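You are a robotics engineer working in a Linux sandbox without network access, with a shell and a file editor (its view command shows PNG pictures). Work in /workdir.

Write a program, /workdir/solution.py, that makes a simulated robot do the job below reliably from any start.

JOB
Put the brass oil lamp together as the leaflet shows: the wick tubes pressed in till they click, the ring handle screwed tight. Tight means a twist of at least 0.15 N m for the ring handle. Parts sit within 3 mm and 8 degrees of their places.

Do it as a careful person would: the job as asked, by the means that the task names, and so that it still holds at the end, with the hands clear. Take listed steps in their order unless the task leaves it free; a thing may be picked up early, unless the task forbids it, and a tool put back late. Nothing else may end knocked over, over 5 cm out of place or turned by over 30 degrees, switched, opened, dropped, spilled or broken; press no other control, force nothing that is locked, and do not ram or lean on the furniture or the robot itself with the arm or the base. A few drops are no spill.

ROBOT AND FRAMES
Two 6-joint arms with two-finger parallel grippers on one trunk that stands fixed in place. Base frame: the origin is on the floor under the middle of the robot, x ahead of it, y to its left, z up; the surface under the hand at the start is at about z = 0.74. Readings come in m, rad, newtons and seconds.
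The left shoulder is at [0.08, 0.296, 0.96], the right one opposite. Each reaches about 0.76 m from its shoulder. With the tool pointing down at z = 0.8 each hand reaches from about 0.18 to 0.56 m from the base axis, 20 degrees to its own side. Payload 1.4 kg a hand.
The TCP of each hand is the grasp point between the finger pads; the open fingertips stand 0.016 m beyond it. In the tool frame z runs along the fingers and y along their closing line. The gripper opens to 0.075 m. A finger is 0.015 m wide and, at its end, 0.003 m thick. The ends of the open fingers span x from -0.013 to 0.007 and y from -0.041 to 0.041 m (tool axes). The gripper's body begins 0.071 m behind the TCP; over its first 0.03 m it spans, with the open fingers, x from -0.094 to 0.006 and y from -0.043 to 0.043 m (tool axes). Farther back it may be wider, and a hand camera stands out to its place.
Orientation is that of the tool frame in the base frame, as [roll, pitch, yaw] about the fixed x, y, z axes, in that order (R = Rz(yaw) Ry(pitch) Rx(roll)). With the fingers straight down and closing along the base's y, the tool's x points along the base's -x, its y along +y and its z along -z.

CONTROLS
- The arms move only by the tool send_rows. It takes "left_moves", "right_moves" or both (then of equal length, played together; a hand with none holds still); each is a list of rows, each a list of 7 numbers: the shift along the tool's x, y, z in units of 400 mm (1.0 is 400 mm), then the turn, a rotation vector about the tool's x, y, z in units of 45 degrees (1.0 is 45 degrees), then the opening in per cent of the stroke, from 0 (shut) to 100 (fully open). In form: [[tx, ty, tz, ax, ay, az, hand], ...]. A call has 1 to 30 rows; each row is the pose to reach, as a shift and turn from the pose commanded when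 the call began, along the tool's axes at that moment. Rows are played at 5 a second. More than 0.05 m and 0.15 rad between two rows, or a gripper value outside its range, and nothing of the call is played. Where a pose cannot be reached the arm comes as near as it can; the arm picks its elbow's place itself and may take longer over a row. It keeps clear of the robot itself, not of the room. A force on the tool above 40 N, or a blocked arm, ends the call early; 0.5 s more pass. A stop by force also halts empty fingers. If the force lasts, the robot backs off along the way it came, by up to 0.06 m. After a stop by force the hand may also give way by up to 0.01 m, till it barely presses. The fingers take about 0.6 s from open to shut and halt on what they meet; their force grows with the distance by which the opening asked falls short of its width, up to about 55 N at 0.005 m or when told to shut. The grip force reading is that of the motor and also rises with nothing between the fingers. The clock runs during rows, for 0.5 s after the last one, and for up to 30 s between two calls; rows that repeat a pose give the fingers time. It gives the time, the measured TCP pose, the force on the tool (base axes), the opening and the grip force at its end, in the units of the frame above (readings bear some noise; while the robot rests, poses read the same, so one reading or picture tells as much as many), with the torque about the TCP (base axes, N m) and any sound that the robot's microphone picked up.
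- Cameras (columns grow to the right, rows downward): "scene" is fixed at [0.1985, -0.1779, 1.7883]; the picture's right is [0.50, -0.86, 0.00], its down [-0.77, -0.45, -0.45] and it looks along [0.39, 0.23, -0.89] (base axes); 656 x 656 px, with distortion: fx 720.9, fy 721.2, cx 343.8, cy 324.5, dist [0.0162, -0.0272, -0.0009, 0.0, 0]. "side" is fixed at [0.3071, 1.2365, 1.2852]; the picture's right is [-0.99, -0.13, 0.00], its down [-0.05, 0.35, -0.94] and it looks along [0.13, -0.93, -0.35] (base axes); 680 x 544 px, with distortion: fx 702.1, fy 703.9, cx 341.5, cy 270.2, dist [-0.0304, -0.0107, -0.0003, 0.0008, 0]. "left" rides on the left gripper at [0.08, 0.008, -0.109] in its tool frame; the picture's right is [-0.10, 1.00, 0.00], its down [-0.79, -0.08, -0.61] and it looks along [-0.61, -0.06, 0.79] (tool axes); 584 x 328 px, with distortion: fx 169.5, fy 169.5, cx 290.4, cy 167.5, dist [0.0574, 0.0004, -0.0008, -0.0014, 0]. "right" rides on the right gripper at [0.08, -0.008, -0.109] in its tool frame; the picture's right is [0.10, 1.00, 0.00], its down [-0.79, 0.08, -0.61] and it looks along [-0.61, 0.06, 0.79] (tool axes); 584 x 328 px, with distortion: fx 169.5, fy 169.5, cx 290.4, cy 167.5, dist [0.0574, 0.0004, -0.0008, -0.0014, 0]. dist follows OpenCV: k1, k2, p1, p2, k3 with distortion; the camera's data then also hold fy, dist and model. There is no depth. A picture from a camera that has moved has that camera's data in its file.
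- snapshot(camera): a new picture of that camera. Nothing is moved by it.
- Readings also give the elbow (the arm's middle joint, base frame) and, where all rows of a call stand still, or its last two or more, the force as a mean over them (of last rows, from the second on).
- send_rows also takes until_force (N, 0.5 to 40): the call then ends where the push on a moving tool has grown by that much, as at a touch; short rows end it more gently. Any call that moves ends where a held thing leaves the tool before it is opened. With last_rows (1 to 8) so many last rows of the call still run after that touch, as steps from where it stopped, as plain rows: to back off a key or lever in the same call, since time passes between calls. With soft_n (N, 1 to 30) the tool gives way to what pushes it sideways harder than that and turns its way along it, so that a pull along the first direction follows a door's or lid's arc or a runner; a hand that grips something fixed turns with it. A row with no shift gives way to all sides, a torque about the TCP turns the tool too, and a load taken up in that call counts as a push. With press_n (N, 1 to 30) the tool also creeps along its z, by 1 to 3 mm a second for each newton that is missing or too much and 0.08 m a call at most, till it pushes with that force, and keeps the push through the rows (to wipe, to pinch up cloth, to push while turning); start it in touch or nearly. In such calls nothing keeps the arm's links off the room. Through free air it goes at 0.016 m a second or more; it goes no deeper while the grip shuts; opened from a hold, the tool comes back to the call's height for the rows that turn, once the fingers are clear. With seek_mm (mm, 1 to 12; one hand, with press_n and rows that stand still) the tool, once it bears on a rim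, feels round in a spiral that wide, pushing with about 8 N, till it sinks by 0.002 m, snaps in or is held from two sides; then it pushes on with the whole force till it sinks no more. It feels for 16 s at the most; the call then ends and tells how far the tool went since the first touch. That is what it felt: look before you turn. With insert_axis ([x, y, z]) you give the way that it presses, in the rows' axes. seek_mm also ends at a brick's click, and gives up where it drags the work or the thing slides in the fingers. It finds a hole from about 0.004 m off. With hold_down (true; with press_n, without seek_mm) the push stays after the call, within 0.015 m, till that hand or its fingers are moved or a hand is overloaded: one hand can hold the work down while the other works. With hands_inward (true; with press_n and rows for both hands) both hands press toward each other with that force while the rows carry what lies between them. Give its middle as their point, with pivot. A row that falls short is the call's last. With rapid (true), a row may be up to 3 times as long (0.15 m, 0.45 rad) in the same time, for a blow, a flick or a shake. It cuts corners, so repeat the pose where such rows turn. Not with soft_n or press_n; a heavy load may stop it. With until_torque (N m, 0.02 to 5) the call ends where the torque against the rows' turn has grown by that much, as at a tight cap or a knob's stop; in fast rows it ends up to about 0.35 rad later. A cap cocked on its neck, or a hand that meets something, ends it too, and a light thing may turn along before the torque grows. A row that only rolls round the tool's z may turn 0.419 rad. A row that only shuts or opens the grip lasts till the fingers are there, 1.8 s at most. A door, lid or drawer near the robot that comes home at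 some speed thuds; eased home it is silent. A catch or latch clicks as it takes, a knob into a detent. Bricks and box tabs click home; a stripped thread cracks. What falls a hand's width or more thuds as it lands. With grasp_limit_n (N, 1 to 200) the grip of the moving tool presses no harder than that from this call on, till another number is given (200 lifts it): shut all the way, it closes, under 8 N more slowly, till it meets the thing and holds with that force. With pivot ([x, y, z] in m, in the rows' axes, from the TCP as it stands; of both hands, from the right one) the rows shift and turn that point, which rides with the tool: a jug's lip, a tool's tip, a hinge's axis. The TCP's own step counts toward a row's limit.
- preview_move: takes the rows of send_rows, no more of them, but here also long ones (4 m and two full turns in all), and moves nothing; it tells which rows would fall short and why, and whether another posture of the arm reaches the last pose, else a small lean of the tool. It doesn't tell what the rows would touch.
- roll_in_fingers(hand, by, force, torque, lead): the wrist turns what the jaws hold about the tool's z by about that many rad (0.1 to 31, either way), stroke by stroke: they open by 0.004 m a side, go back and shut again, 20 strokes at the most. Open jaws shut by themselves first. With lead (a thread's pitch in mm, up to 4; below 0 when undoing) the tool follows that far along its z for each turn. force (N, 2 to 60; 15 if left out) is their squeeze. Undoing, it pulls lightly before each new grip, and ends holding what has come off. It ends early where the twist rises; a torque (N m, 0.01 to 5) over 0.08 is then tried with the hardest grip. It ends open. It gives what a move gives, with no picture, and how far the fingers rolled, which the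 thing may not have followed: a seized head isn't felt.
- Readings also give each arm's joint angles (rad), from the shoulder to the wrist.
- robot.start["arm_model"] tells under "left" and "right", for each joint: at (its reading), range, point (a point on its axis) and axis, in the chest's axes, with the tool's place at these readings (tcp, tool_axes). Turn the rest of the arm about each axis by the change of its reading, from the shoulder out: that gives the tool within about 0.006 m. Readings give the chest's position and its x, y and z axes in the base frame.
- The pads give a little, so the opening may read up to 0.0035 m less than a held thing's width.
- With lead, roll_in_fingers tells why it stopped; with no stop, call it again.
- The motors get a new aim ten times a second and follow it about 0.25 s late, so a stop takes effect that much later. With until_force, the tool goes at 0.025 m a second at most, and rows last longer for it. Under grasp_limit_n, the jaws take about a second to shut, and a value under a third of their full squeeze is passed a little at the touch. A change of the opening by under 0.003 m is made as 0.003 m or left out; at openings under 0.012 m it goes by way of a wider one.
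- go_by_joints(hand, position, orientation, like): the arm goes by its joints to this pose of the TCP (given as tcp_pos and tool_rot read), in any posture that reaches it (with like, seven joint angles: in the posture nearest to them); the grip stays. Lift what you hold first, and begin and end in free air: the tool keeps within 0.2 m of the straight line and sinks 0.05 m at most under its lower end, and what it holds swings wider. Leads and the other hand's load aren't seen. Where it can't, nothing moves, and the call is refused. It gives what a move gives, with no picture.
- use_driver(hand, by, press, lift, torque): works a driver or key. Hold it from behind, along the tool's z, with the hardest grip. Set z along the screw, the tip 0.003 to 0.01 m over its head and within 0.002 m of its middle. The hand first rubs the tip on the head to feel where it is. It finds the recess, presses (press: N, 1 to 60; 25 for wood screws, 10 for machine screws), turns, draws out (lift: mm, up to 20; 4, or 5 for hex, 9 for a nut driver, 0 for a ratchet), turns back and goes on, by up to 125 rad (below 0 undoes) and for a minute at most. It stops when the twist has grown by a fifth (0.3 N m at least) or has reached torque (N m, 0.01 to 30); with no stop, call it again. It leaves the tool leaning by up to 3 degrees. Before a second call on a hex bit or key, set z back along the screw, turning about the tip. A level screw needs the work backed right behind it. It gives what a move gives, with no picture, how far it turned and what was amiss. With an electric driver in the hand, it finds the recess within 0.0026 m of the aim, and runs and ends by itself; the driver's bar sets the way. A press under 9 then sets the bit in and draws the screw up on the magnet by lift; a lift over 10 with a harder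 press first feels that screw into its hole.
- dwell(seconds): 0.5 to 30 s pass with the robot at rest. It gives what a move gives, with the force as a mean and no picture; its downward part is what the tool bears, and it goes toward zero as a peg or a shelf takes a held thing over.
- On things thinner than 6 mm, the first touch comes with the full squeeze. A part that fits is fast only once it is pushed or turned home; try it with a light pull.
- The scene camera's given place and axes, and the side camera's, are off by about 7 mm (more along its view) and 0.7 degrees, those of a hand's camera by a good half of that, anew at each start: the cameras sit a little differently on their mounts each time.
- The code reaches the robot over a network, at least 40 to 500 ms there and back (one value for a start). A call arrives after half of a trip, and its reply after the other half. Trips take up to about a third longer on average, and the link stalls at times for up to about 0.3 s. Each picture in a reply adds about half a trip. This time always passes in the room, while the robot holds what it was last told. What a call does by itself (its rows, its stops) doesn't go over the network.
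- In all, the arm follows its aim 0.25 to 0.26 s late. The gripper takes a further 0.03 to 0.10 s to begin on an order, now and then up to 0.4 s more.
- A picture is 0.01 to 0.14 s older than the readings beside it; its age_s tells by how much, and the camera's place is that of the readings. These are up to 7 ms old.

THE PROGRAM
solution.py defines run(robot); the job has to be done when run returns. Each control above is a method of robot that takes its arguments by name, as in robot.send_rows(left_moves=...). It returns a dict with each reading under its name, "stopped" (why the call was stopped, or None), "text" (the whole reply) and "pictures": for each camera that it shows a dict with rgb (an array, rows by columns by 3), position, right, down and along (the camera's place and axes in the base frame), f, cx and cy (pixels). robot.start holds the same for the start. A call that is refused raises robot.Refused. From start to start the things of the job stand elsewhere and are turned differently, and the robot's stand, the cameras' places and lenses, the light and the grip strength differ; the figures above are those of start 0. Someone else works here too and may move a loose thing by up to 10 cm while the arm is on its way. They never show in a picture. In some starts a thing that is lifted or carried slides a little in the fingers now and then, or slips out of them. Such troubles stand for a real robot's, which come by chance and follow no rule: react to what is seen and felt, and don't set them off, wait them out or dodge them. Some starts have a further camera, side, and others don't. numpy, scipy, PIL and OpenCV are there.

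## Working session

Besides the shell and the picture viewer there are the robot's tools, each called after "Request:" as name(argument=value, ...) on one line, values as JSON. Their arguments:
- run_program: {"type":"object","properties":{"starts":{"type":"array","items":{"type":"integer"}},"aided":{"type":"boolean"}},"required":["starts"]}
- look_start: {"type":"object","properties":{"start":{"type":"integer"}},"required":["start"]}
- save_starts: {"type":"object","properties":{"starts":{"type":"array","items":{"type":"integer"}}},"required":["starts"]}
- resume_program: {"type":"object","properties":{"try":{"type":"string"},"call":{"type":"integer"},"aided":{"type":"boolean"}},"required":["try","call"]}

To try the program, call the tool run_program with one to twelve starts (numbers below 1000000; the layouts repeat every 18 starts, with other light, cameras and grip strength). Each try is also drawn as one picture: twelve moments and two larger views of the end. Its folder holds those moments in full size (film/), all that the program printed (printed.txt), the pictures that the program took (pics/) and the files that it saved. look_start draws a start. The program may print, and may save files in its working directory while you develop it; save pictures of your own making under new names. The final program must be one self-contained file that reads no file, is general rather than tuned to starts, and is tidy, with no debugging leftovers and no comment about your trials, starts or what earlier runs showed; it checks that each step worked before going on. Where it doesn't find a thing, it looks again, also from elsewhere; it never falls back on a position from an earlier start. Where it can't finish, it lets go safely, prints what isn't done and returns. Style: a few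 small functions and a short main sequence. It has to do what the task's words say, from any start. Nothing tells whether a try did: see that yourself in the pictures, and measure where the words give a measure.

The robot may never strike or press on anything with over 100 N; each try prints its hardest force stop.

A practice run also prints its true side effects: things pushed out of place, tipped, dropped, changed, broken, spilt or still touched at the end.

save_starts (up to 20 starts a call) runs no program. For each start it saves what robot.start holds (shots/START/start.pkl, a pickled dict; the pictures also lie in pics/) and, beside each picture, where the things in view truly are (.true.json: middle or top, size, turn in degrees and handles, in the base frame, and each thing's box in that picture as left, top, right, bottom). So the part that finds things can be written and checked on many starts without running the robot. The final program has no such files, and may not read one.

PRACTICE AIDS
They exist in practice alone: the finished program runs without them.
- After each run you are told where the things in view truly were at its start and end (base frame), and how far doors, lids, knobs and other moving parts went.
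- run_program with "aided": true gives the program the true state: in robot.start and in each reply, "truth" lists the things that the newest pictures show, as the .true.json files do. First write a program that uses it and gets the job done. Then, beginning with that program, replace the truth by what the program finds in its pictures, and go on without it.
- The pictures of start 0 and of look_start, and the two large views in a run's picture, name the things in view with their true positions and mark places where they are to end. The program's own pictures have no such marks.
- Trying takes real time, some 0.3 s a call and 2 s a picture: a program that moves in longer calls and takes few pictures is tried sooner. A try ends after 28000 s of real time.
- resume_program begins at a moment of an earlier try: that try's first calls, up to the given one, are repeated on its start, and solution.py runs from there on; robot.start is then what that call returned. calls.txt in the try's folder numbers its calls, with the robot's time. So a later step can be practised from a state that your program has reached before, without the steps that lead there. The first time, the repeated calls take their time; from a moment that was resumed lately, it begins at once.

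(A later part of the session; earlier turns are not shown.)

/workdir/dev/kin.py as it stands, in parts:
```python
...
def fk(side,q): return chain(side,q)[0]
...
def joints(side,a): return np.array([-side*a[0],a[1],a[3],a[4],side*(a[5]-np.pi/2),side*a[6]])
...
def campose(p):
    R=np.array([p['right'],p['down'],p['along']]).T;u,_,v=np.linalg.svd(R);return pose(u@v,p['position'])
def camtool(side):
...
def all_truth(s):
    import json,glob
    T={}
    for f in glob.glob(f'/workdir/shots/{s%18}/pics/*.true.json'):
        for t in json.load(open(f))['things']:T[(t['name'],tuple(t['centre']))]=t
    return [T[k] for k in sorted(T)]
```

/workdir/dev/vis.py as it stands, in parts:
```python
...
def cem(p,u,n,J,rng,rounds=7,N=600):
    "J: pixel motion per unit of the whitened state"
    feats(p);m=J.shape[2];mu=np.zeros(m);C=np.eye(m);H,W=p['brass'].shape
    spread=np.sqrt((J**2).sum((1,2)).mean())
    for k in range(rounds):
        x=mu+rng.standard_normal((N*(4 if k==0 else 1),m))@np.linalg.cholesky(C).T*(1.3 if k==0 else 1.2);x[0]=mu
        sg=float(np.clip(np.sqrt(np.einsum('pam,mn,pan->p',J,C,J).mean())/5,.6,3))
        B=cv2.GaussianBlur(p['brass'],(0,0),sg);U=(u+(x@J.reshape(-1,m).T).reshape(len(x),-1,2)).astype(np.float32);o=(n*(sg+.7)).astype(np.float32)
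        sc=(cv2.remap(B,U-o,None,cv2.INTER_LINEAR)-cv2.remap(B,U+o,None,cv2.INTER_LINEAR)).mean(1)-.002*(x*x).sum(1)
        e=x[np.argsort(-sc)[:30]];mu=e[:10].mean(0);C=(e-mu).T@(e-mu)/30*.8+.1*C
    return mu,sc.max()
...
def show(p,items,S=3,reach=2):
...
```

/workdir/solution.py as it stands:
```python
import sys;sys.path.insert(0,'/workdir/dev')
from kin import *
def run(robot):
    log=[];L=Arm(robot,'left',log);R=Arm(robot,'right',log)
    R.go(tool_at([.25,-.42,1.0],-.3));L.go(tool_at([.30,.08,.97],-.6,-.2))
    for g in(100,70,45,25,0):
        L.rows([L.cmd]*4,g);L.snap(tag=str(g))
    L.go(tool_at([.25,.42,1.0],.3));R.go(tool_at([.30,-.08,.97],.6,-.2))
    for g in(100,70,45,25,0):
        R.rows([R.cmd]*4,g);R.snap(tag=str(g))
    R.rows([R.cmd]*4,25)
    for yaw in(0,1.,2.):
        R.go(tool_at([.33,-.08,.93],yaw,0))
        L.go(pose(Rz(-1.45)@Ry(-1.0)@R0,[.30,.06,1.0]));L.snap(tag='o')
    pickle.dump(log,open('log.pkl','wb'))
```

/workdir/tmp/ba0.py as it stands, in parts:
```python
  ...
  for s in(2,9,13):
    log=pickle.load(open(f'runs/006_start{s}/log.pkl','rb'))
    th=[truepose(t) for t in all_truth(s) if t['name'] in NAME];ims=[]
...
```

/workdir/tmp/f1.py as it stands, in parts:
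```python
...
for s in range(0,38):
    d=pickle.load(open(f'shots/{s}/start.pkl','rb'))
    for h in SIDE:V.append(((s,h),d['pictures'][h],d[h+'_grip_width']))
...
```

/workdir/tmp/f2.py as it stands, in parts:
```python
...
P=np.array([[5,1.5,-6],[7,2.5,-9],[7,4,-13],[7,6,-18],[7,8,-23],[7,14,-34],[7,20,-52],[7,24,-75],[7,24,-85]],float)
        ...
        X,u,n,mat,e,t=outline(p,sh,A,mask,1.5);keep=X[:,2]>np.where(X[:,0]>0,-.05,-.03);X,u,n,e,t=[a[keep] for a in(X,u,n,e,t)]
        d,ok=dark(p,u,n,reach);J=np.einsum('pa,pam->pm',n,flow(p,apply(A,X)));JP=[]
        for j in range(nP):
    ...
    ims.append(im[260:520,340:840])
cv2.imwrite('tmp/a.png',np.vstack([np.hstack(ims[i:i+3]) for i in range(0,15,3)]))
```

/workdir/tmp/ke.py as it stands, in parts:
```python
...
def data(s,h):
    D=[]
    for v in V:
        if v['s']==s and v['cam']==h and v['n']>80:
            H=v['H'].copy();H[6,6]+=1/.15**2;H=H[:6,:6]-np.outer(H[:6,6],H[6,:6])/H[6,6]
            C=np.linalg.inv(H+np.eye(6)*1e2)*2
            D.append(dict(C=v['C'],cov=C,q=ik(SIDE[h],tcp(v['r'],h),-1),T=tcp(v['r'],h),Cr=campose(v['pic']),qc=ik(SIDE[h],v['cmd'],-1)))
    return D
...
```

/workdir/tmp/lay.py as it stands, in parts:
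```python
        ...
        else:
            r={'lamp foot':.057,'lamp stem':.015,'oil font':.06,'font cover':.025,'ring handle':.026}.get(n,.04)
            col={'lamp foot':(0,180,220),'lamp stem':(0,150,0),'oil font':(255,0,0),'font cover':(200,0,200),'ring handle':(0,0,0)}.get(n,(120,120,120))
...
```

```bash
cd /workdir
mkdir -p src; cat > src/0_geometry.py <<'E'
"""Put the brass oil lamp together: foot, stem, font, three wick tubes, cover, ring handle.

Outlines of the parts and fingers are matched to the pictures, and a Kalman filter turns the matches
into the places of the parts and the errors of the arms and cameras. Lengths are in metres and
angles in radians, except in the shape tables, which are in millimetres.
"""
import cv2
import numpy as np
from scipy.spatial.transform import Rotation

TABLE = 0.74
SIDE = {"left": 1, "right": -1}
RNG = np.random.default_rng(0)
inv, norm, rad = np.linalg.inv, np.linalg.norm, np.radians


class Trouble(Exception):
    """A step did not work."""


# ---------------------------------------------------------------- poses and arm kinematics

def shift(x, y, z):
    xyz = np.stack(np.broadcast_arrays(x, y, z), -1)
    T = np.tile(np.eye(4), xyz.shape[:-1] + (1, 1))
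    T[..., :3, 3] = xyz
    return T


def spin(axis, angle):
    T = np.tile(np.eye(4), np.shape(angle) + (1, 1))
    i, j = (axis + 1) % 3, (axis + 2) % 3
    T[..., i, i] = T[..., j, j] = np.cos(angle)
    T[..., j, i], T[..., i, j] = np.sin(angle), -np.sin(angle)
    return T


def pose(R, position):
    T = shift(*position)
    T[:3, :3] = Rotation.from_matrix(R).as_matrix()
    return T


def motion(x):
    """The pose for a shift x[:3] and a rotation vector x[3:]."""
    T = shift(*x[:3])
    T[:3, :3] = cv2.Rodrigues(np.array(x[3:], float))[0]
    return T


def gap(A, B):
    """Shift and rotation vector from A to B, in A's axes."""
    D = inv(A) @ B
    return np.r_[D[:3, 3], Rotation.from_matrix(D[:3, :3]).as_rotvec()]


def apply(T, X):
    return X @ np.swapaxes(T[..., :3, :3], -1, -2) + T[..., None, :3, 3]


def adjoint(T):
    A = np.kron(np.eye(2), T[:3, :3])
    A[:3, 3:] = np.cross(T[:3, 3], T[:3, :3].T).T
    return A


DOWN = np.diag([-1.0, 1, -1, 1])
FLANGE = DOWN @ shift(0.044, 0, 0.1663)
AXES = (2, 1, 1, 1, 0, 2)
LINKS = (np.eye(4), shift(0.02, 0, 0), shift(0, 0, 0.264) @ spin(1, -np.pi / 2),
         shift(0.245, 0, 0.06) @ spin(1, -np.pi / 2), shift(0, 0, -0.074), np.eye(4))
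LOWEST = np.array([-1.9, -1.536, 0.4, -1.536, -1.536, -2.059])
HIGHEST = np.array([1.9, 2.059, 3.054, 1.536, 1.536, 2.059])


def mount(hand):
    return shift(0.06, 0.3 * SIDE[hand], 0.96)


def chain(base, q):
    """The frames of the six joints and of the tool."""
    frames = [base]
    for k in range(6):
        frames.append(frames[-1] @ LINKS[k] @ spin(AXES[k], q[..., k]))
    return frames[1:] + [frames[-1] @ FLANGE]


def solve(base, T):
    """Joint angles for tool poses; NaN where the arm is too short."""
    W = inv(base) @ T @ inv(FLANGE)
    yaw = np.arctan2(W[..., 1, 3], W[..., 0, 3])
    M = spin(2, -yaw) @ W
    pitch = np.arctan2(M[..., 0, 2], M[..., 2, 2])
    x, z = M[..., 0, 3] - 0.02 + 0.074 * np.sin(pitch), M[..., 2, 3] + 0.074 * np.cos(pitch)
    upper, fore = 0.264, np.hypot(0.245, 0.06)
    with np.errstate(invalid="ignore"):
        bend = np.arccos((x * x + z * z - upper ** 2 - fore ** 2) / (2 * upper * fore))
    shoulder = np.arctan2(x, z) - np.arctan2(fore * np.sin(bend), upper + fore * np.cos(bend))
    elbow = bend + np.arctan2(0.06, 0.245)
    return np.stack([yaw, shoulder, elbow, pitch + np.pi - shoulder - elbow,
                     -np.arcsin(np.clip(M[..., 1, 2], -1, 1)), np.arctan2(M[..., 1, 0], M[..., 1, 1])], -1)


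def leeway(q):
    """How far the joints are from their limits."""
    return np.nan_to_num(np.minimum(q - LOWEST, HIGHEST - q).min(-1), nan=-1)


def weight_torque(q):
    """The torque of the arm's own weight about each joint."""
    F = chain(np.eye(4), q)
    at = [f[..., :3, 3] for f in F]
    masses = [(1.5, (at[1] + at[2]) / 2), (1.0, (at[2] + at[3]) / 2), (0.45, (at[3] + at[4]) / 2),
              (0.9, at[4] + 0.05 * F[6][..., :3, 2])]
    torque = np.zeros(q.shape)
    for k in range(1, 5):
        for mass, centre in masses[k - 1:]:
            torque[..., k] += (np.cross(centre - at[k], [0, 0, -9.81 * mass]) * F[k][..., :3, AXES[k]]).sum(-1)
    return torque


E
cat > src/1_shapes.py <<'E'
# ---------------------------------------------------------------- shapes

BRASS, WICK, DARK = range(3)


def lathe(profile, n=36):
    r, z = np.array(profile, float).T[:, :, None] / 1000
    t = np.arange(n) * 2 * np.pi / n
    return np.stack([r * np.cos(t), r * np.sin(t), z + 0 * t], -1)


def pipe(path, radius, n=16):
    """A round bar along a path in the x-z plane."""
    x, z = np.array(path, float).T[:, :, None] / 1000
    slope = np.arctan2(np.gradient(z, axis=0), np.gradient(x, axis=0))
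    t = np.arange(n) * 2 * np.pi / n
    a, b = radius / 1000 * np.cos(t), radius / 1000 * np.sin(t)
    return np.stack([x + a * np.sin(slope), b + 0 * x, z - a * np.cos(slope)], -1)


def block(T, hx, hy, hz, radius=0.0):
    """A solid for collision checks: a box with rounded upright edges, so also a cylinder."""
    return T, np.array([hx, hy, hz, radius])


def drum(radius, bottom, top, T=np.eye(4)):
    return block(T @ shift(0, 0, (bottom + top) / 2000), 0, 0, (top - bottom) / 2000, radius / 1000)


class Shape:
    """A mesh made of stacks of rings, and the solids that enclose it."""

    def __init__(self, grids, solids=(), stuff=None):
        self.solids, self.points = solids, np.vstack([g.reshape(-1, 3) for g in grids])
        edges, faces, normals, centres, kinds, self.bands = [], [], [], [], [], []
        first_point = first_face = 0
        for g, kind in zip(grids, stuff or [BRASS] * len(grids)):
            (m, n), h = g.shape[:2], np.roll(g, -1, 1)
            v, f = first_point + np.arange(m * n).reshape(m, n), first_face + np.arange(m * n - n).reshape(-1, n)
            normals.append(np.cross(h[:-1] - g[1:], h[1:] - g[:-1]).reshape(-1, 3))
            centres.append((g[1:] + g[:-1] + h[1:] + h[:-1]).reshape(-1, 3) / 4)
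            edges += [np.c_[v[:-1].ravel(), v[1:].ravel()], np.c_[v[1:-1].ravel(), np.roll(v, -1, 1)[1:-1].ravel()]]
            faces += [np.c_[f.ravel(), np.roll(f, 1, 1).ravel()], np.c_[f[:-1].ravel(), f[1:].ravel()]]
            kinds.append(np.full(len(edges[-1]) + len(edges[-2]), kind))
            self.bands += [v[i:i + 2].ravel() for i in range(m - 1)]
            first_point, first_face = first_point + m * n, first_face + m * n - n
        self.edges, self.faces, self.kinds = np.vstack(edges), np.vstack(faces), np.concatenate(kinds)
        self.normals = np.vstack(normals) / (norm(np.vstack(normals), axis=1)[:, None] + 1e-15)
        self.offsets = (self.normals * np.vstack(centres)).sum(1)
        self.middle = (self.points.min(0) + self.points.max(0)) / 2
        self.radius = norm(self.points - self.middle, axis=1).max()


def font_shape():
    grids = [lathe([(0, 0), (14, 0), (15, 4), (23.3, 10.2), (30.3, 18.7), (33.8, 27.3), (33.1, 35.3), (30.1, 39.5),
                    (25, 43.4), (21, 45), (21, 56), (0, 56)])]
    solids = [drum(34, 8, 42), drum(21, 0, 56)]
    for socket in SOCKETS:
        turn = socket @ inv(SOCKETS[0])
        grids += [apply(socket, lathe([(0, -25), (5, -24), (9.5, -19), (9.5, 0), (0, 0)], 24)),
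                  apply(turn, pipe([(26, 28), (32, 25.5), (38, 23.5), (44, 24), (50, 25), (56, 26)], 5))]
        solids += [drum(9.5, -25, 0, socket), block(turn @ shift(0.045, 0, 0.025), 0.015, 0.005, 0.006)]
    return Shape(grids, solids)


def finger_shape(width):
    grids = []
    for side in (1, -1):
        g = np.array([[(front, 0, z), (front, thick, z), (back, thick / 2, z), (back, 0, z)]
                      for z, front, back, thick in FINGER]) / 1000 + [0, width / 2, 0]
        g = np.r_[[0 * g[0] + g[0].mean(0)], g, [0 * g[0] + g[-1].mean(0)]]
        grids.append((g * [1, side, 1])[:, ::side])
    return Shape(grids, stuff=[DARK] * 2)


def hand_balls(width):
    """Spheres (x, y, z, radius) that fill the gripper and its camera, in the tool's axes."""
    balls = [(x, side * (width * 500 + thick / 2), z, thick / 2) for z, front, back, thick in FINGER
             for x in np.linspace(front - thick / 2, back + thick / 2, 4) for side in (1, -1)]
    balls += [(x, y, z, 14) for x in (-5, -31, -57, -83) for y in (-36, -12, 12, 36) for z in (-68, -90)]
    balls += [(-44, 0, -120, 36), (-44, 0, -160, 38), (-5, 0, -117, 14), (20, 0, -117, 12), (42, 0, -117, 12),
              (62, 0, -117, 12), (85, 0, -115, 22)]
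    return np.array(balls) / 1000


FINGER = [(-58, 7, -94, 24), (-46, 7, -62, 20.8), (-34, 7, -40.3, 15.9), (-20, 7, -31.5, 9.9), (-8, 7, -23.8, 6),
          (0, 7, -19, 4.7), (8, 7, -12.2, 3.2), (14, 7, -6.8, 2.1), (16, 4.2, -4.6, 1.5)]  # z, front, back, thickness
SOCKETS = spin(2, rad([0, 120, 240])) @ shift(0.0602, 0, 0.046)
LOOP = [(21.3 * np.sin(t), 40.3 - 21.3 * np.cos(t)) for t in np.linspace(0, 2 * np.pi, 41)]
SHAPES = {
    "foot": Shape([lathe([(0, 0), (57, 0), (57, 4.8), (56.6, 8.4), (47.3, 12.2), (34.6, 16.4), (21.4, 22.2),
                          (14.7, 28.4), (16.6, 31.5), (17, 34.8), (3.9, 35), (3.9, 192), (3, 194), (0, 194)], 60)],
                  [drum(57, 0, 14), drum(36, 0, 24), drum(17, 0, 35), drum(4, 0, 194)]),
    "stem": Shape([lathe([(0, 0), (15.3, 0), (15.3, 7.3), (10.7, 11.2), (10.6, 16), (15, 30.8), (15.1, 37.4),
                          (13.5, 44.1), (10.3, 54.1), (12.7, 59.8), (15, 62), (15.2, 70), (0, 70)])],
                  [drum(15.5, 0, 70)]),
    "font": font_shape(),
    "tube": Shape([lathe([(0, 0), (4.6, 0), (4.6, 10.7), (8.8, 10.7), (8.8, 23.2), (3.2, 28.2), (0, 28.2)], 24),
                   lathe([(0, 28), (3.2, 28), (3.2, 37), (2, 38), (0, 38)], 16)],
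                  [drum(5, 0, 38), drum(9, 11, 26)], [BRASS, WICK]),
    "cover": Shape([lathe([(0, 0), (25, 0), (24.2, 9.7), (23.6, 11.2), (19.7, 15.2), (11.4, 18.5), (9, 21.1),
                           (9, 25), (0, 25)])], [drum(25, 0, 15), drum(12, 0, 25)]),
    "ring": Shape([lathe([(0, 0), (11, 0), (10.5, 15.3), (6, 18), (0, 18)], 24), pipe(LOOP, 4.3)],
                  [drum(11, 0, 18), drum(26, -4.5, 4.5, shift(0, 0, 0.0403) @ spin(0, np.pi / 2))]),
}


def shape_of(name):
    return SHAPES[name.split()[0]]


E
cat > src/2_vision.py <<'E'
# ---------------------------------------------------------------- matching outlines to a picture

class Picture:
    FINE = 3  # masks have this many cells for each pixel

    def __init__(self, data):
        self.data, rgb = data, data["rgb"].astype(np.float32)
        self.size = np.array(rgb.shape[1::-1])
        self.pose = pose(np.array([data["right"], data["down"], data["along"]]).T, data["position"])
        few = rgb[::3, ::3].reshape(-1, 3)
        level = few.mean(1)
        grey = (np.ptp(few, axis=1) < 0.3 * level + 4) & (level > 30) & (level < 240)
        cast = np.median(few[grey] / level[grey, None], 0) if grey.any() else np.ones(3, np.float32)
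        self.rgb = np.where(rgb.min(2, keepdims=True) > 250, rgb, rgb / cast)
        r, g, b = cv2.split(cv2.GaussianBlur(self.rgb, (0, 0), 0.5))
        self.colour = (0.6 * r + 0.4 * g - b) / (np.minimum(r, 200) + 12)
        hue = np.clip(((g - b) / (abs(r - b) + 1) - 0.3) / 0.15, 0, 1) * np.clip((r - g + 14) / 8, 0, 1)
        self.brass = np.clip((self.colour - 0.14) / 0.24, 0, 1) * np.maximum(hue, np.clip(self.colour * 10 - 5, 0, 1))
        self.light = (r + g + b) / 3
        self.layers = np.dstack([self.rgb @ np.float32([0.6, 0.4, -1]), self.rgb.mean(2), self.brass])

    def pixels(self, Y):
        """Where points given in the camera's axes show."""
        d = self.data
        x, y = (np.clip(Y[..., k] / np.maximum(Y[..., 2], 1e-3), -3, 3) for k in (0, 1))
        r2 = np.minimum(x * x + y * y, (self.size[0] / d["f"]) ** 2 * 0.36)
        k1, k2, p1, p2 = d["dist"][:4]
        g = 1 + k1 * r2 + k2 * r2 * r2
        return np.stack([d["f"] * (x * g + 2 * p1 * x * y + p2 * (r2 + 2 * x * x)) + d["cx"],
                         d["fy"] * (y * g + p1 * (r2 + 2 * y * y) + 2 * p2 * x * y) + d["cy"]], -1)

    def flow(self, A, X):
        """How the pixels of a body's points move with each of its six small motions."""
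        Y = apply(A, X)
        J = np.stack([(self.pixels(Y + 1e-5 * e) - self.pixels(Y)) * 1e5 for e in A[:3, :3].T], -1)
        return np.concatenate([J, np.cross(X[:, None], J)], -1)

    def blank(self):
        return np.zeros(self.size[::-1] * self.FINE, np.uint8)

    def draw(self, mask, shape, A):
        Y = apply(A, shape.points)
        U = np.round(((self.pixels(Y) + 0.5) * self.FINE - 0.5) * 8).astype(np.int32)
        for band in shape.bands:
            if Y[band, 2].min() > 0.02:
                cv2.fillConvexPoly(mask, cv2.convexHull(U[band]), 1, 8, 3)
        return mask

    def draw_balls(self, mask, Y, radii):
        t = np.arange(12) * np.pi / 6
        for centre, radius in zip(Y, radii):
            if centre[2] > radius + 0.01:
                rim = centre + radius * np.c_[np.cos(t), np.sin(t), 0 * t] @ np.linalg.svd([centre])[2][::-1]
                cv2.fillConvexPoly(mask, (self.pixels(rim) * self.FINE).astype(np.int32), 1)

    def outline(self, shape, A, hidden):
        """Points of the shape's outline that `hidden` leaves free: place, pixel, normal, stuff."""
        facing = shape.normals @ inv(A)[:3, 3] - shape.offsets
        k = np.flatnonzero(facing[shape.faces[:, 0]] * facing[shape.faces[:, 1]] < 0)
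        ends = apply(A, shape.points[shape.edges[k]])
        along = np.diff(self.pixels(ends), axis=1)[:, 0]
        count = (norm(along, axis=1) / 1.5 + k * 0.618 % 1).astype(int) * (ends[..., 2].min(1) > 0.05)
        i = np.repeat(np.arange(len(k)), count)
        t = ((np.arange(len(i)) - (np.cumsum(count) - count)[i] + 0.5) / count[i])[:, None]
        X = shape.points[shape.edges[k[i], 0]] * (1 - t) + shape.points[shape.edges[k[i], 1]] * t
        u, n = self.pixels(apply(A, X)), along[i, ::-1] * [1, -1] / norm(along[i], axis=1)[:, None]
        outward = self.pixels(apply(A, X + 1e-4 * shape.normals[shape.faces[k[i]]].sum(1))) - u
        n *= np.sign((outward * n).sum(1))[:, None]
        free, own = ((u > 3) & (u < self.size - 4)).all(1), self.draw(self.blank(), shape, A)
        for mask, step in (own, 0.9), (own, 2.2), (hidden, -1), (hidden, 0.9), (hidden, 2.2):
            cell = np.clip(((u + n * step + 0.5) * self.FINE).astype(int), 0, self.size * self.FINE - 1)
            free &= mask[cell[:, 1], cell[:, 0]] == 0
        kinds = shape.kinds[k[i]]
        free &= (kinds != DARK) | (X[:, 2] > np.where(X[:, 0] > 0, -0.045, -0.03))
        return X[free], u[free], n[free], kinds[free]

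    def edges(self, u, n, kinds, reach):
        """How far out along each normal an edge of that stuff lies, and whether one was found."""
        s = np.arange(-reach - 2.5, reach + 2.6, 0.5)
        yellow, light, brass = np.moveaxis(sample(self.layers, u[:, None] + n[:, None] * s[:, None]), -1, 0)
        steps = np.stack([yellow[:, :-2] - yellow[:, 2:], 0.7 * (light[:, :-2] - light[:, 2:])], -1)
        kinds, s = kinds[:, None], s[5:-5]
        strength = np.hypot(np.maximum(steps[..., 0], 0) * (kinds != DARK), steps[..., 1])
        mid, fall = strength[:, 4:-4], steps[:, 4:-4, 1]
        inner, outer = np.maximum(brass[:, 1:-9], brass[:, 3:-7]), np.minimum(brass[:, 9:-1], brass[:, 10:])
        bright = (light[:, 3:-7] > 1.3 * light[:, 9:-1]) & (fall > 10)
        fitting = np.choose(kinds, [
            np.maximum(np.clip((inner - outer - 0.35) / 0.4, 0, 1), 0.5 * bright * (outer < 0.2) * (light[:, 3:-7] > 200)),
            bright * (inner < 0.5), (fall < -2) * (inner < 0.5) * 50 / (light[:, 2:-8] + 20)])
        peak = (mid >= strength[:, 3:-5]) & (mid > strength[:, 5:-3]) & (mid > np.where(kinds == DARK, 2, 4))
        score = peak * fitting * mid ** 0.3 * np.exp(-0.5 * (s / reach) ** 2)
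        best, rows = score.argmax(1), np.arange(len(u))
        near = steps[rows[:, None], best[:, None] + np.arange(1, 8)]
        weight = (near * near[:, 3:4]).sum(2)
        weight = np.maximum(weight - 0.35 * weight[:, 3:4], 0)
        return s[best] + weight @ np.arange(-1.5, 2, 0.5) / (weight.sum(1) + 1e-9), score[rows, best] > 0

    def search(self, u, n, J):
        """Random search for the deviation (in standard units) that lays an outline round brass."""
        mean, spread = np.zeros(6), np.eye(6) * 1.7
        for tries in (3000, 800, 600, 600, 400, 400, 400):
            x = RNG.multivariate_normal(mean, spread, tries)
            blur = float(np.clip(np.sqrt(np.einsum("pam,mn,pan->p", J, spread, J).mean()) / 6, 0.6, 3))
            brass, U = cv2.GaussianBlur(self.brass, (0, 0), blur), u + np.tensordot(x, J, (1, 2))
            score = (sample(brass, U - n * (blur + 0.7)) - sample(brass, U + n * (blur + 0.7))).mean(1)
            top = x[np.argsort(0.004 * (x * x).sum(1) - score)[:30]]
            mean = top[:10].mean(0)
            spread = (top - mean).T @ (top - mean) / 26 + 0.14 * spread
        return mean

    def match(self, shape, A, L, hidden):
        """Fit a shape expected at A @ motion(L @ z), z being standard normal. Returns z, the information
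        about it, the share of the outline that lies on edges and the number of its points in view."""
        z, bias, information, share = np.zeros(6), 0.0, np.zeros((6, 6)), 0.0
        for reach in (None, 3, 2, 1.5, 1.5):
            B = A @ motion(L @ z)
            X, u, n, kinds = self.outline(shape, B, hidden)
            if len(u) < 14:
                return z, 0 * information, 0.0, 0
            J = self.flow(B, X) @ L
            if reach is None:
                some = RNG.permutation(np.flatnonzero(kinds == BRASS))[:120]
                if len(some) > 8 and np.sqrt((J ** 2).sum((1, 2)).mean()) > 1.2:
                    z = self.search(u[some], n[some], J[some])
                continue
            d, found = self.edges(u, n, kinds, reach)
            H, step = np.c_[np.einsum("pa,pam->pm", n, J), np.full(len(u), 0.15)], np.zeros(7)
            for _ in range(5):
                miss = d - 0.15 * bias - H @ step
                w = found / (1 + (miss / (0.3 * reach)) ** 2) / (0.35 + len(u) / 300)
                S = H.T @ (H * w[:, None])
                step = np.linalg.solve(S + np.eye(7), H.T @ (w * (d - 0.15 * bias)) - np.r_[z, bias])
            z, bias, share = z + step[:6], bias + step[6], (found & (abs(miss) < 0.8)).mean()
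            information = S[:6, :6] - np.outer(S[6, :6], S[6, :6]) / (S[6, 6] + 1)
        return z, information, share, len(u)


def sample(image, U):
    return cv2.remap(image, U.astype(np.float32), None, cv2.INTER_LINEAR, borderMode=cv2.BORDER_REPLICATE)


E
cat > src/3_filter.py <<'E'
# ---------------------------------------------------------------- what is where

def spread(*deviations):
    """A square root of the covariance for shifts in millimetres and turns in degrees."""
    return np.diag(np.r_[np.array(deviations[:3]) / 1000, rad(deviations[3:])])


def root(covariance):
    values, vectors = np.linalg.eigh(covariance)
    return vectors * np.sqrt(np.maximum(values, 1e-14))


class Belief:
    """A Kalman filter over a tree of frames (arm bases, tools, cameras, parts) and the joints' errors."""
    WOBBLE = spread(0.7, 0.7, 0.7, 0.15, 0.15, 0.15)

    def __init__(self, readings):
        self.parent, self.local, self.slots, self.P = {}, {}, {}, np.zeros((0, 0))
        self.joints, self.read, self.errors = {}, {}, {}
        for hand, side in SIDE.items():
            self.put(hand + " base", mount(hand), spread(9, 6, 5, 0.5, 0.5, 0.5))
            self.put(hand, np.eye(4), self.WOBBLE, hand + " arm")
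            for name, deviation in ("offset", [12, 15, 15, 45, 25, 35]), ("sag", [0, 3, 7, 10, 10, 0]):
                self.errors[f"{hand} {name}"] = np.zeros(6)
                self.reset(f"{hand} {name}", np.diag(deviation) / 1000)
            self.follow(hand, readings)
            camera = Picture(readings["pictures"][hand]).pose
            self.put(hand + " camera", inv(self.read[hand]) @ camera, spread(2.5, 2.5, 4.5, 0.3, 0.3, 0.3), hand)
        self.put("scene camera", Picture(readings["pictures"]["scene"]).pose, spread(5, 5, 10, 0.5, 0.5, 0.5))

    def reset(self, name, L):
        if name not in self.slots:
            self.slots[name] = slice(len(self.P), len(self.P) + 6)
            self.P = np.pad(self.P, (0, 6))
        self.P[self.slots[name]] = self.P[:, self.slots[name]] = 0
        self.loosen(name, L)

    def loosen(self, name, L):
        self.P[self.slots[name], self.slots[name]] += L @ L.T

    def put(self, name, T, L, parent=None):
        self.parent[name], self.local[name] = parent, T
        self.reset(name, L)

    def follow(self, hand, readings):
        """Take in an arm's readings; what was learnt about its wobble fades as its posture changes."""
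        a, side = readings[hand + "_joint angles"], SIDE[hand]
        q = np.array([-side * a[0], a[1], a[3], a[4], side * (a[5] - np.pi / 2), side * a[6]])
        keep = np.exp(-norm(q - self.joints.get(hand, q)) / 0.8)
        self.joints[hand] = q
        self.read[hand] = pose(Rotation.from_euler("xyz", readings[hand + "_tool_rot"]).as_matrix(),
                               readings[hand + "_tcp_pos"])
        self.local[hand] = motion(keep * gap(np.eye(4), self.local[hand]))
        self.P[self.slots[hand]] *= keep
        self.P[:, self.slots[hand]] *= keep
        self.loosen(hand, np.sqrt(1 - keep ** 2) * self.WOBBLE)

    def bent(self, hand, q):
        return self.errors[hand + " offset"] + self.errors[hand + " sag"] * weight_torque(q)

    def frames(self, hand, q):
        """Where the links truly are when the joints read q."""
        return chain(self.local[hand + " base"], q + self.bent(hand, q))

    def aim(self, hand, T):
        """What the joints read when the tool truly is at T."""
        q = solve(self.local[hand + " base"], T @ inv(self.local[hand]))
        return q - self.bent(hand, q)

    def locate(self, name):
        """A frame's pose, and its motion in the room for each unit of the filter's state."""
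        if name is None:
            return np.eye(4), np.zeros((6, len(self.P)))
        if name.endswith(" arm"):
            hand = name.split()[0]
            q, G = self.joints[hand], self.locate(hand + " base")[1]
            F = self.frames(hand, q)
            axes = np.stack([adjoint(f)[:, 3 + k] for f, k in zip(F, AXES)], 1)
            G[:, self.slots[hand + " offset"]], G[:, self.slots[hand + " sag"]] = axes, axes * weight_torque(q)
            return F[6] @ inv(chain(mount(hand), q)[6]) @ self.read[hand], G
        T, G = self.locate(self.parent[name])
        T = T @ self.local[name]
        G[:, self.slots[name]] += adjoint(T)
        return T, G

    def __getitem__(self, name):
        return self.locate(name)[0]

    def relation(self, name, other):
        """A frame's pose in another one, and how the state moves it along its own axes."""
        (T, G), (U, H) = self.locate(name), self.locate(other)
        return inv(U) @ T, adjoint(inv(T)) @ (G - H)

    def attach(self, name, parent):
        """From now on the part moves with that frame."""
        F = np.eye(len(self.P))
        self.local[name], F[self.slots[name]] = self.relation(name, parent)
        self.parent[name], self.P = parent, F @ self.P @ F.T

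    def correct(self, H, miss):
        """Take in that H @ state equals `miss`, with noise of size one."""
        gain = self.P @ H.T @ inv(H @ self.P @ H.T + np.eye(len(H)))
        self.P -= gain @ H @ self.P
        self.P = (self.P + self.P.T) / 2
        for name, slot in self.slots.items():
            if name in self.errors:
                self.errors[name] = self.errors[name] + gain[slot] @ miss
            else:
                self.local[name] = self.local[name] @ motion(gain[slot] @ miss)

    def constrain(self, name, other, point, direction, distance, tolerance):
        """Take in how far a point of a part lies along a direction of another frame."""
        A, H = self.relation(name, other)
        d = A[:3, :3].T @ direction
        miss = distance - (A[:3, :3] @ point + A[:3, 3]) @ direction
        self.correct(np.r_[d, np.cross(point, d)][None] @ H / tolerance, np.array([miss / tolerance]))

    def observe(self, name, shape, camera, picture, hidden):
        """Match one thing in a picture: True if it is there, False if it is not, None if one can't tell."""
        A, H = self.relation(name, camera)
        centred = adjoint(shift(*shape.middle))
        slack = centred @ spread(*np.full(3, 0.08 + 0.6 * norm(A[:3, 3])), 0.1, 0.1, 0.1)
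        L = root(H @ self.P @ H.T + slack @ slack.T)
        z, information, share, count = picture.match(shape, A, L, hidden)
        self.last = (name, count, round(share, 2), round(norm(z), 1))
        if share < 0.55 or norm(z) > 6:
            return False if count > 30 else None
        W = root(information)
        miss = np.linalg.lstsq(W, z + information @ z, rcond=1e-6)[0]
        W = W.T @ inv(L)
        whiten = inv(np.linalg.cholesky(np.eye(6) + W @ slack @ slack.T @ W.T))
        self.correct(whiten @ W @ H, whiten @ miss)
        return True


E
cat > dev/mk.py <<'E'
import glob
open('/workdir/dev/lamp.py','w').write(''.join(open(f).read() for f in sorted(glob.glob('/workdir/src/*.py'))).rstrip()+'\n')
E
python dev/mk.py; python - <<'E'
import sys;sys.path.insert(0,'/workdir/dev')
import lamp,kin,numpy as np
q=np.array([.3,.4,1.2,.5,.3,-.7]);T=lamp.chain(lamp.mount('right'),q)[6];print(abs(T-kin.fk(-1,q)).max(),lamp.solve(lamp.mount('right'),T),lamp.weight_torque(q))
E
```

```text
1.1102230246251565e-16 [ 0.3  0.4  1.2  0.5  0.3 -0.7] [ 0.      8.6717  5.5453  1.069  -0.0659  0.    ]
```

```bash
cd /workdir; python - <<'E'
s=open('src/1_shapes.py').read()
s=s.replace('''    return Shape(grids, stuff=[DARK] * 2)
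''','''    body = [[(-44 + 51 * k * x, 55 * k * y, z) for x, y in ((1, -1), (1, 1), (-1, 1), (-1, -1))]
            for k, z in ((0, -100), (1, -100), (1, -53), (0, -53))]
    return Shape(grids + [np.array(body) / 1000], stuff=[DARK] * 3)
''')
s=s.replace('''FINGER = [(-58''','''def arm_balls(frames, balls):
    """Centres and radii of spheres round the tool and the arm, for the frames of its joints."""
    elbow, wrist = frames[2][..., None, :3, 3], frames[3][..., None, :3, 3]
    links = [apply(frames[4], np.array([[0.035, 0, 0], [0.07, 0, 0]])),
             elbow + (wrist - elbow) * np.linspace(0, 1, 7)[:, None]]
    return np.concatenate([apply(frames[6], balls[:, :3])] + links, -2), np.r_[balls[:, 3], [0.04] * 9]


FINGER = [(-58''')
open('src/1_shapes.py','w').write(s)
s=open('src/3_filter.py').read()
s=s.replace("self.joints, self.read, self.errors = {}, {}, {}","self.joints, self.read, self.width, self.errors, self.parts = {}, {}, {}, {}, []")
s=s.replace("        self.joints[hand] = q\n","        self.joints[hand], self.width[hand] = q, readings[hand + \"_grip_width\"]\n")
s=s.rstrip()+'''

    def cover(self, camera, picture, shapes, but):
        """A mask of what the arms and the other things cover in a picture."""
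        mask, view = picture.blank(), inv(self[camera + " camera"])
        for name in shapes:
            if name != but:
                picture.draw(mask, shapes[name], view @ self[name])
        for hand in SIDE:
            if hand != camera:
                centres, radii = arm_balls(self.frames(hand, self.joints[hand]), hand_balls(0)[-7:])
                picture.draw_balls(mask, apply(view, centres), radii + 0.005)
        return mask

    def take_in(self, camera, picture):
        """Match the fingers and then the parts, those that look largest first. Returns the verdicts."""
        eye, verdicts = camera + " camera", {}
        shapes = {name: shape_of(name) for name in self.parts} | {hand: finger_shape(self.width[hand]) for hand in SIDE}
        places = {name: apply(self.relation(name, eye)[0], shapes[name].middle[None])[0] for name in self.parts}
        order = sorted(self.parts, key=lambda name: norm(places[name]) / shapes[name].radius)
        if camera in SIDE and not any(self.parent[name] == camera for name in self.parts):
            self.observe(camera, shapes[camera], eye, picture, self.cover(camera, picture, shapes, camera))
        for name in order:
            if places[name][2] > 0.3 * norm(places[name]):
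                verdicts[name] = self.observe(name, shapes[name], eye, picture,
                                              self.cover(camera, picture, shapes, name))
        return verdicts


'''
s=s.replace("        self.last = (name, count, round(share, 2), round(norm(z), 1))\n","        self.trace.append((name, count, share, norm(z)))#DEV\n").replace("        self.parent, self.local, self.slots, self.P =","        self.trace = []#DEV\n        self.parent, self.local, self.slots, self.P =")
open('src/3_filter.py','w').write(s)
E
cat > dev/dbg.py <<'E'
import lamp,pickle,json,glob,cv2,numpy as np
from lamp import *
np.set_printoptions(precision=4,suppress=True,linewidth=170)
NAME={'lamp foot':'foot','lamp stem':'stem','oil font':'font','font cover':'cover','wick tube':'tube','ring handle':'ring'}
def all_truth(s):
    T={}
    for f in glob.glob(f'/workdir/shots/{s%18}/pics/*.true.json'):
        for t in json.load(open(f))['things']:T[(t['name'],tuple(t['centre']))]=t
    return [T[k] for k in sorted(T)]
def truepose(t):
    k=NAME[t['name']];R=shift(*t['centre'])@spin(2,rad(t['yaw']))
    if k=='tube':return R@spin(1,np.pi/2)@shift(0,0,-.019)
    if k=='ring':return R@spin(0,rad(t['tilt']))@shift(0,0,-.033)
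    if k=='font':R=R@spin(2,-np.pi/2)@shift(-.015,0,0)
    R[2,3]=.74;return R
def true_parts(s):
    out={};i=0
    for t in all_truth(s):
        if t['name'] in NAME:
            k=NAME[t['name']]
            if k=='tube':i+=1;k=f'tube {i}'
            out[k]=truepose(t)
    return out
def prior(k,s=4):
    k=k.split()[0]
    return {'tube':spread(.2,s,s,6,.5,.1),'ring':spread(s,2,s,5,5,5),'font':spread(s,s,.1,.1,.1,3)}.get(k,spread(s,s,.1,.1,.1,.1))
def overlay(B,cam,p,S=2,gamma=.75):
    im=cv2.resize((255*(p.data['rgb'][:,:,::-1]/255.)**gamma).astype(np.uint8),None,fx=S,fy=S,interpolation=cv2.INTER_CUBIC)
    shapes={n:shape_of(n) for n in B.parts}|{h:finger_shape(B.width[h]) for h in SIDE}
    for n in list(B.parts)+([cam] if cam in SIDE else []):
        X,u,nn,k=p.outline(shapes[n],B.relation(n,cam+' camera')[0],B.cover(cam,p,shapes,n))
        if not len(u):continue
        d,ok=p.edges(u,nn,k,1.5)
        for a,o in zip(u,ok&(abs(d)<.8)):cv2.circle(im,tuple(np.round(((a+.5)*S-.5)*8).astype(int)),7 if S>1 else 4,(0,255,0) if o else (0,0,255),-1,16,3)
    return im
def brief(B):
    s=' '.join('%s:%d/%.2f/%.1f'%(n.replace('ube ',''),c,sh,z) for n,c,sh,z in B.trace if c);B.trace.clear();return s
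E
cat > tmp/e1.py <<'E'
import sys,time;sys.path.insert(0,'dev')
from dbg import *
for s in map(int,sys.argv[1:]):
    d=pickle.load(open(f'shots/{s}/start.pkl','rb'));B=Belief(d);TP=true_parts(s)
    for k,T in TP.items():B.put(k,T@motion(prior(k)@RNG.standard_normal(6)*.7),prior(k));B.parts.append(k)
    ims=[];t0=time.time()
    for i,l in enumerate([l for l in pickle.load(open(f'runs/006_start{s}/log.pkl','rb')) if l['kind']=='pic']):
        cam=l['cam'];p=Picture(l['pic'])
        for h in SIDE:B.follow(h,l['r'])
        if cam=='side':continue
        if cam in SIDE:
            pred=B[cam]
        v=B.take_in(cam,p);b=brief(B)
        if i<5 or i%9==0 or False in v.values():print(i,cam,b,(gap(pred,B[cam])[:3]*1000).round(1) if cam in SIDE else '')
        if cam in SIDE and i%6==1:ims.append(overlay(B,cam,p,1))
    print('t',time.time()-t0)
    for k in TP:print(k,(B[k][:3,3]-TP[k][:3,3])*1000)
    print({k:(v*1000).round(0) for k,v in B.errors.items()})
cv2.imwrite('tmp/a.png',np.vstack([np.hstack(ims[i:i+3]) for i in (0,3,6)]))
E
python dev/mk.py; python tmp/e1.py 2 13
```

```text
0 scene foot:163/0.99/2.5 font:218/0.83/1.4 stem:66/0.89/2.2 ring:137/0.74/2.4 cover:70/0.91/0.5 t3:48/0.94/1.4 t2:48/0.90/1.5 t1:46/0.83/0.7 
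2 left left:198/1.00/1.2 foot:250/0.83/1.0 ring:39/0.69/1.3 cover:51/0.92/1.1 t1:49/0.55/0.9 t2:27/0.67/0.7 t3:25/0.28/0.2 [12.   2.3 -3.5]
3 left left:130/0.94/0.3 font:293/0.73/2.2 foot:111/0.85/1.5 cover:61/0.93/0.9 t1:36/0.53/1.2 t2:18/0.44/0.4 [-2.8 -0.4 -0.2]
4 left left:197/0.97/0.5 foot:211/0.89/2.1 font:219/0.79/1.5 ring:119/0.60/1.8 stem:163/0.99/0.6 t1:39/0.79/2.0 t2:41/0.73/0.3 t3:41/0.83/0.8 [-2.6  1.6 -1.7]
5 left left:164/0.99/0.4 font:240/0.70/2.0 foot:60/0.87/1.3 cover:46/0.87/0.5 t1:33/0.36/0.4 t2:17/0.88/0.2 [-1.3  1.1 -1.1]
9 left left:187/0.91/0.3 foot:346/0.86/2.4 font:151/0.59/1.0 t1:80/0.94/1.2 cover:90/1.00/0.8 t2:24/0.46/0.5 t3:23/0.57/1.0 [ 1.3 -1.5  1.4]
18 left left:196/0.99/0.3 foot:157/0.99/1.0 font:151/0.76/0.4 t1:39/0.72/1.0 t2:32/0.72/0.9 t3:36/0.67/0.4 [ 0.2  0.5 -0.6]
21 left left:182/0.96/0.3 foot:321/0.84/2.0 font:174/0.54/1.7 t1:75/0.96/1.0 cover:87/1.00/0.8 ring:14/0.71/0.4 t2:18/0.22/0.2 t3:19/0.74/0.4 [ 0.3 -1.2  0.8]
24 left left:191/0.99/0.4 foot:210/0.99/0.8 font:168/0.69/0.8 t2:31/0.55/0.6 t3:37/0.59/1.0 [ 0.1  0.3 -0.4]
27 left left:88/0.99/1.8 font:191/0.77/0.9 stem:81/0.91/0.7 [ 0.   0.1 -0.1]
31 right right:192/0.97/0.4 foot:215/0.92/1.8 ring:244/0.50/2.4 font:102/0.84/1.9 cover:106/0.99/2.0 stem:68/0.88/1.5 t3:34/0.68/1.0 t1:47/0.87/0.2 t2:34/0.88/0.6 [1.2 1.2 2.9]
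36 right right:191/1.00/0.3 foot:268/0.81/2.3 font:258/0.71/0.9 ring:50/0.90/1.6 t2:31/0.68/0.2 t3:23/0.65/0.2 [ 0.2  1.5 -0. ]
45 right right:180/0.96/0.4 cover:108/0.96/1.9 ring:58/0.62/0.6 t2:65/0.85/0.8 t3:47/0.66/0.3 [ 1.4 -0.4  0.2]
51 right right:188/0.98/0.1 foot:312/0.89/0.9 ring:184/0.51/2.0 font:133/0.89/1.1 cover:62/0.92/1.4 t2:32/0.84/0.2 [ 1.  -0.3  0.5]
t 7.468156099319458
cover [-0.6114 -1.1086  0.0291]
foot [0.6258 0.2533 0.2295]
stem [-0.0068  3.2292 -0.1076]
font [ 0.4085  2.3997 -0.114 ]
ring [-0.6002 -2.0788  0.1603]
tube 1 [-0.6514  0.5166  0.021 ]
tube 2 [ 1.6116  0.0034 -0.2003]
tube 3 [ 2.3869 -0.6445 -0.3366]
{'left offset': array([ -0.,  27.,  -4.,  39.,   2., -34.]), 'left sag': array([ 0.,  0.,  0., 10., 27.,  0.]), 'right offset': array([ -5.,  15.,  -4., -26.,  29.,   3.]), 'right sag': array([ 0.,  0., -1., 10., 19.,  0.])}
0 scene foot:155/1.00/1.4 font:205/0.80/2.0 stem:70/0.91/1.8 ring:124/0.65/2.2 cover:68/0.96/0.8 t3:46/0.70/0.4 t2:44/0.82/1.0 t1:44/0.86/0.9 
2 left left:187/0.98/2.1 foot:211/0.93/1.0 stem:55/0.95/3.1 cover:54/0.89/1.0 t2:34/0.59/0.9 t1:37/0.73/0.3 t3:37/0.84/0.3 [-1.7  0.8  4.9]
3 left left:180/1.00/0.6 foot:237/0.99/1.8 stem:64/0.80/2.1 cover:23/0.57/1.0 t2:94/0.65/1.7 [-0.5 -2.2  1.6]
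4 left left:190/0.90/2.4 foot:194/0.93/1.9 stem:37/0.89/0.9 t2:82/0.65/3.2 t3:48/0.75/1.7 [-1.6 -0.2 -0. ]
9 left left:164/0.96/0.7 foot:171/0.77/2.5 t2:87/0.89/1.2 cover:142/0.87/1.2 stem:94/0.85/0.8 t1:55/0.73/1.4 t3:14/0.71/1.1 [ 1.7 -0.4  1.4]
17 left left:175/0.99/0.5 foot:310/0.87/1.6 font:204/0.64/2.4 cover:106/0.86/0.9 ring:59/0.68/0.8 t2:31/0.65/0.8 t3:86/0.60/0.8 t1:34/0.24/0.4 [ 1.2  0.2 -1.3]
18 left left:205/0.98/1.1 foot:281/0.90/1.6 ring:57/0.65/0.6 t3:29/0.69/0.3 [-0.  -0.5  0.2]
19 left left:195/0.97/0.7 foot:193/0.62/1.1 cover:131/0.84/2.2 t2:79/0.76/0.9 t1:44/0.75/0.4 ring:41/0.54/0.4 [ 0.8  1.3 -0.5]
27 left left:91/0.99/1.0 foot:46/1.00/0.2 font:162/0.78/0.7 stem:97/0.75/1.3 cover:73/0.99/1.0 [ 0.2  0.4 -0.2]
28 right right:214/0.99/2.6 foot:250/0.98/0.8 font:266/0.71/0.9 stem:146/0.95/0.7 cover:71/0.96/1.1 ring:227/0.66/1.9 t2:45/0.53/0.3 [3.7 7.7 3.5]
33 right right:197/0.90/0.5 foot:155/0.79/0.1 ring:270/0.49/3.4 font:36/0.86/1.5 stem:39/0.90/0.4 t3:15/0.73/0.3 t1:27/0.78/0.7 cover:34/0.97/0.3 t2:30/0.73/0.6 [ 0.8 -0.5  0.3]
36 right right:214/0.94/0.3 foot:204/0.85/2.7 font:94/0.78/1.6 stem:57/0.96/0.3 cover:42/0.83/0.6 t1:33/0.82/0.7 t2:47/0.53/0.5 [ 0.7 -2.1 -0.7]
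39 right right:214/0.94/0.2 foot:82/0.82/0.9 ring:179/0.45/2.2 cover:14/1.00/0.1 [-0.2 -0.1 -0.3]
42 right right:203/1.00/0.2 foot:228/0.94/3.4 font:219/0.67/1.8 stem:194/0.92/1.0 cover:81/0.93/0.8 ring:129/0.75/0.8 t2:43/0.51/0.1 [-0.6 -2.3 -0.9]
43 right right:214/0.97/0.2 foot:207/0.58/0.9 ring:237/0.43/2.3 stem:95/0.95/0.6 t3:65/0.69/0.8 [-0.  -0.4 -0.4]
45 right right:214/0.88/0.3 foot:371/0.86/1.0 t3:49/0.80/1.8 stem:132/0.95/1.3 [-0.2  1.1  0.6]
t 7.388332366943359
cover [-1.9533  1.4488 -0.0442]
foot [-0.9199  0.116   0.1443]
stem [-0.6076  1.2749  0.0019]
font [-1.8737  1.8144  0.0436]
ring [-1.788  -2.7017 -0.5522]
tube 1 [-2.5996 -1.2519 -0.1049]
tube 2 [-2.7179 -0.4842 -0.1247]
tube 3 [ 0.134  -1.1602 -0.3183]
{'left offset': array([ -4.,  10.,  -6.,  70.,  26., -35.]), 'left sag': array([ 0.,  1., -1., 18., 21.,  0.]), 'right offset': array([ 1., 10.,  0., 29.,  4., -6.]), 'right sag': array([ 0.,  0., -1., 13., 14.,  0.])}Traceback (most recent call last):
  File "/workdir/tmp/e1.py", line 19, in <module>
    cv2.imwrite('tmp/a.png',np.vstack([np.hstack(ims[i:i+3]) for i in (0,3,6)]))
                            ~~~~~~~~~^^^^^^^^^^^^^^^^^^^^^^^^^^^^^^^^^^^^^^^^^^
    return _nx.concatenate(arrs, 0, dtype=dtype, casting=casting)
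           ~~~~~~~~~~~~~~~^^^^^^^^^^^^^^^^^^^^^^^^^^^^^^^^^^^^^^^
ValueError: all the input array dimensions except for the concatenation axis must match exactly, but along dimension 1, the array at index 0 has size 1752 and the array at index 2 has size 1168
```

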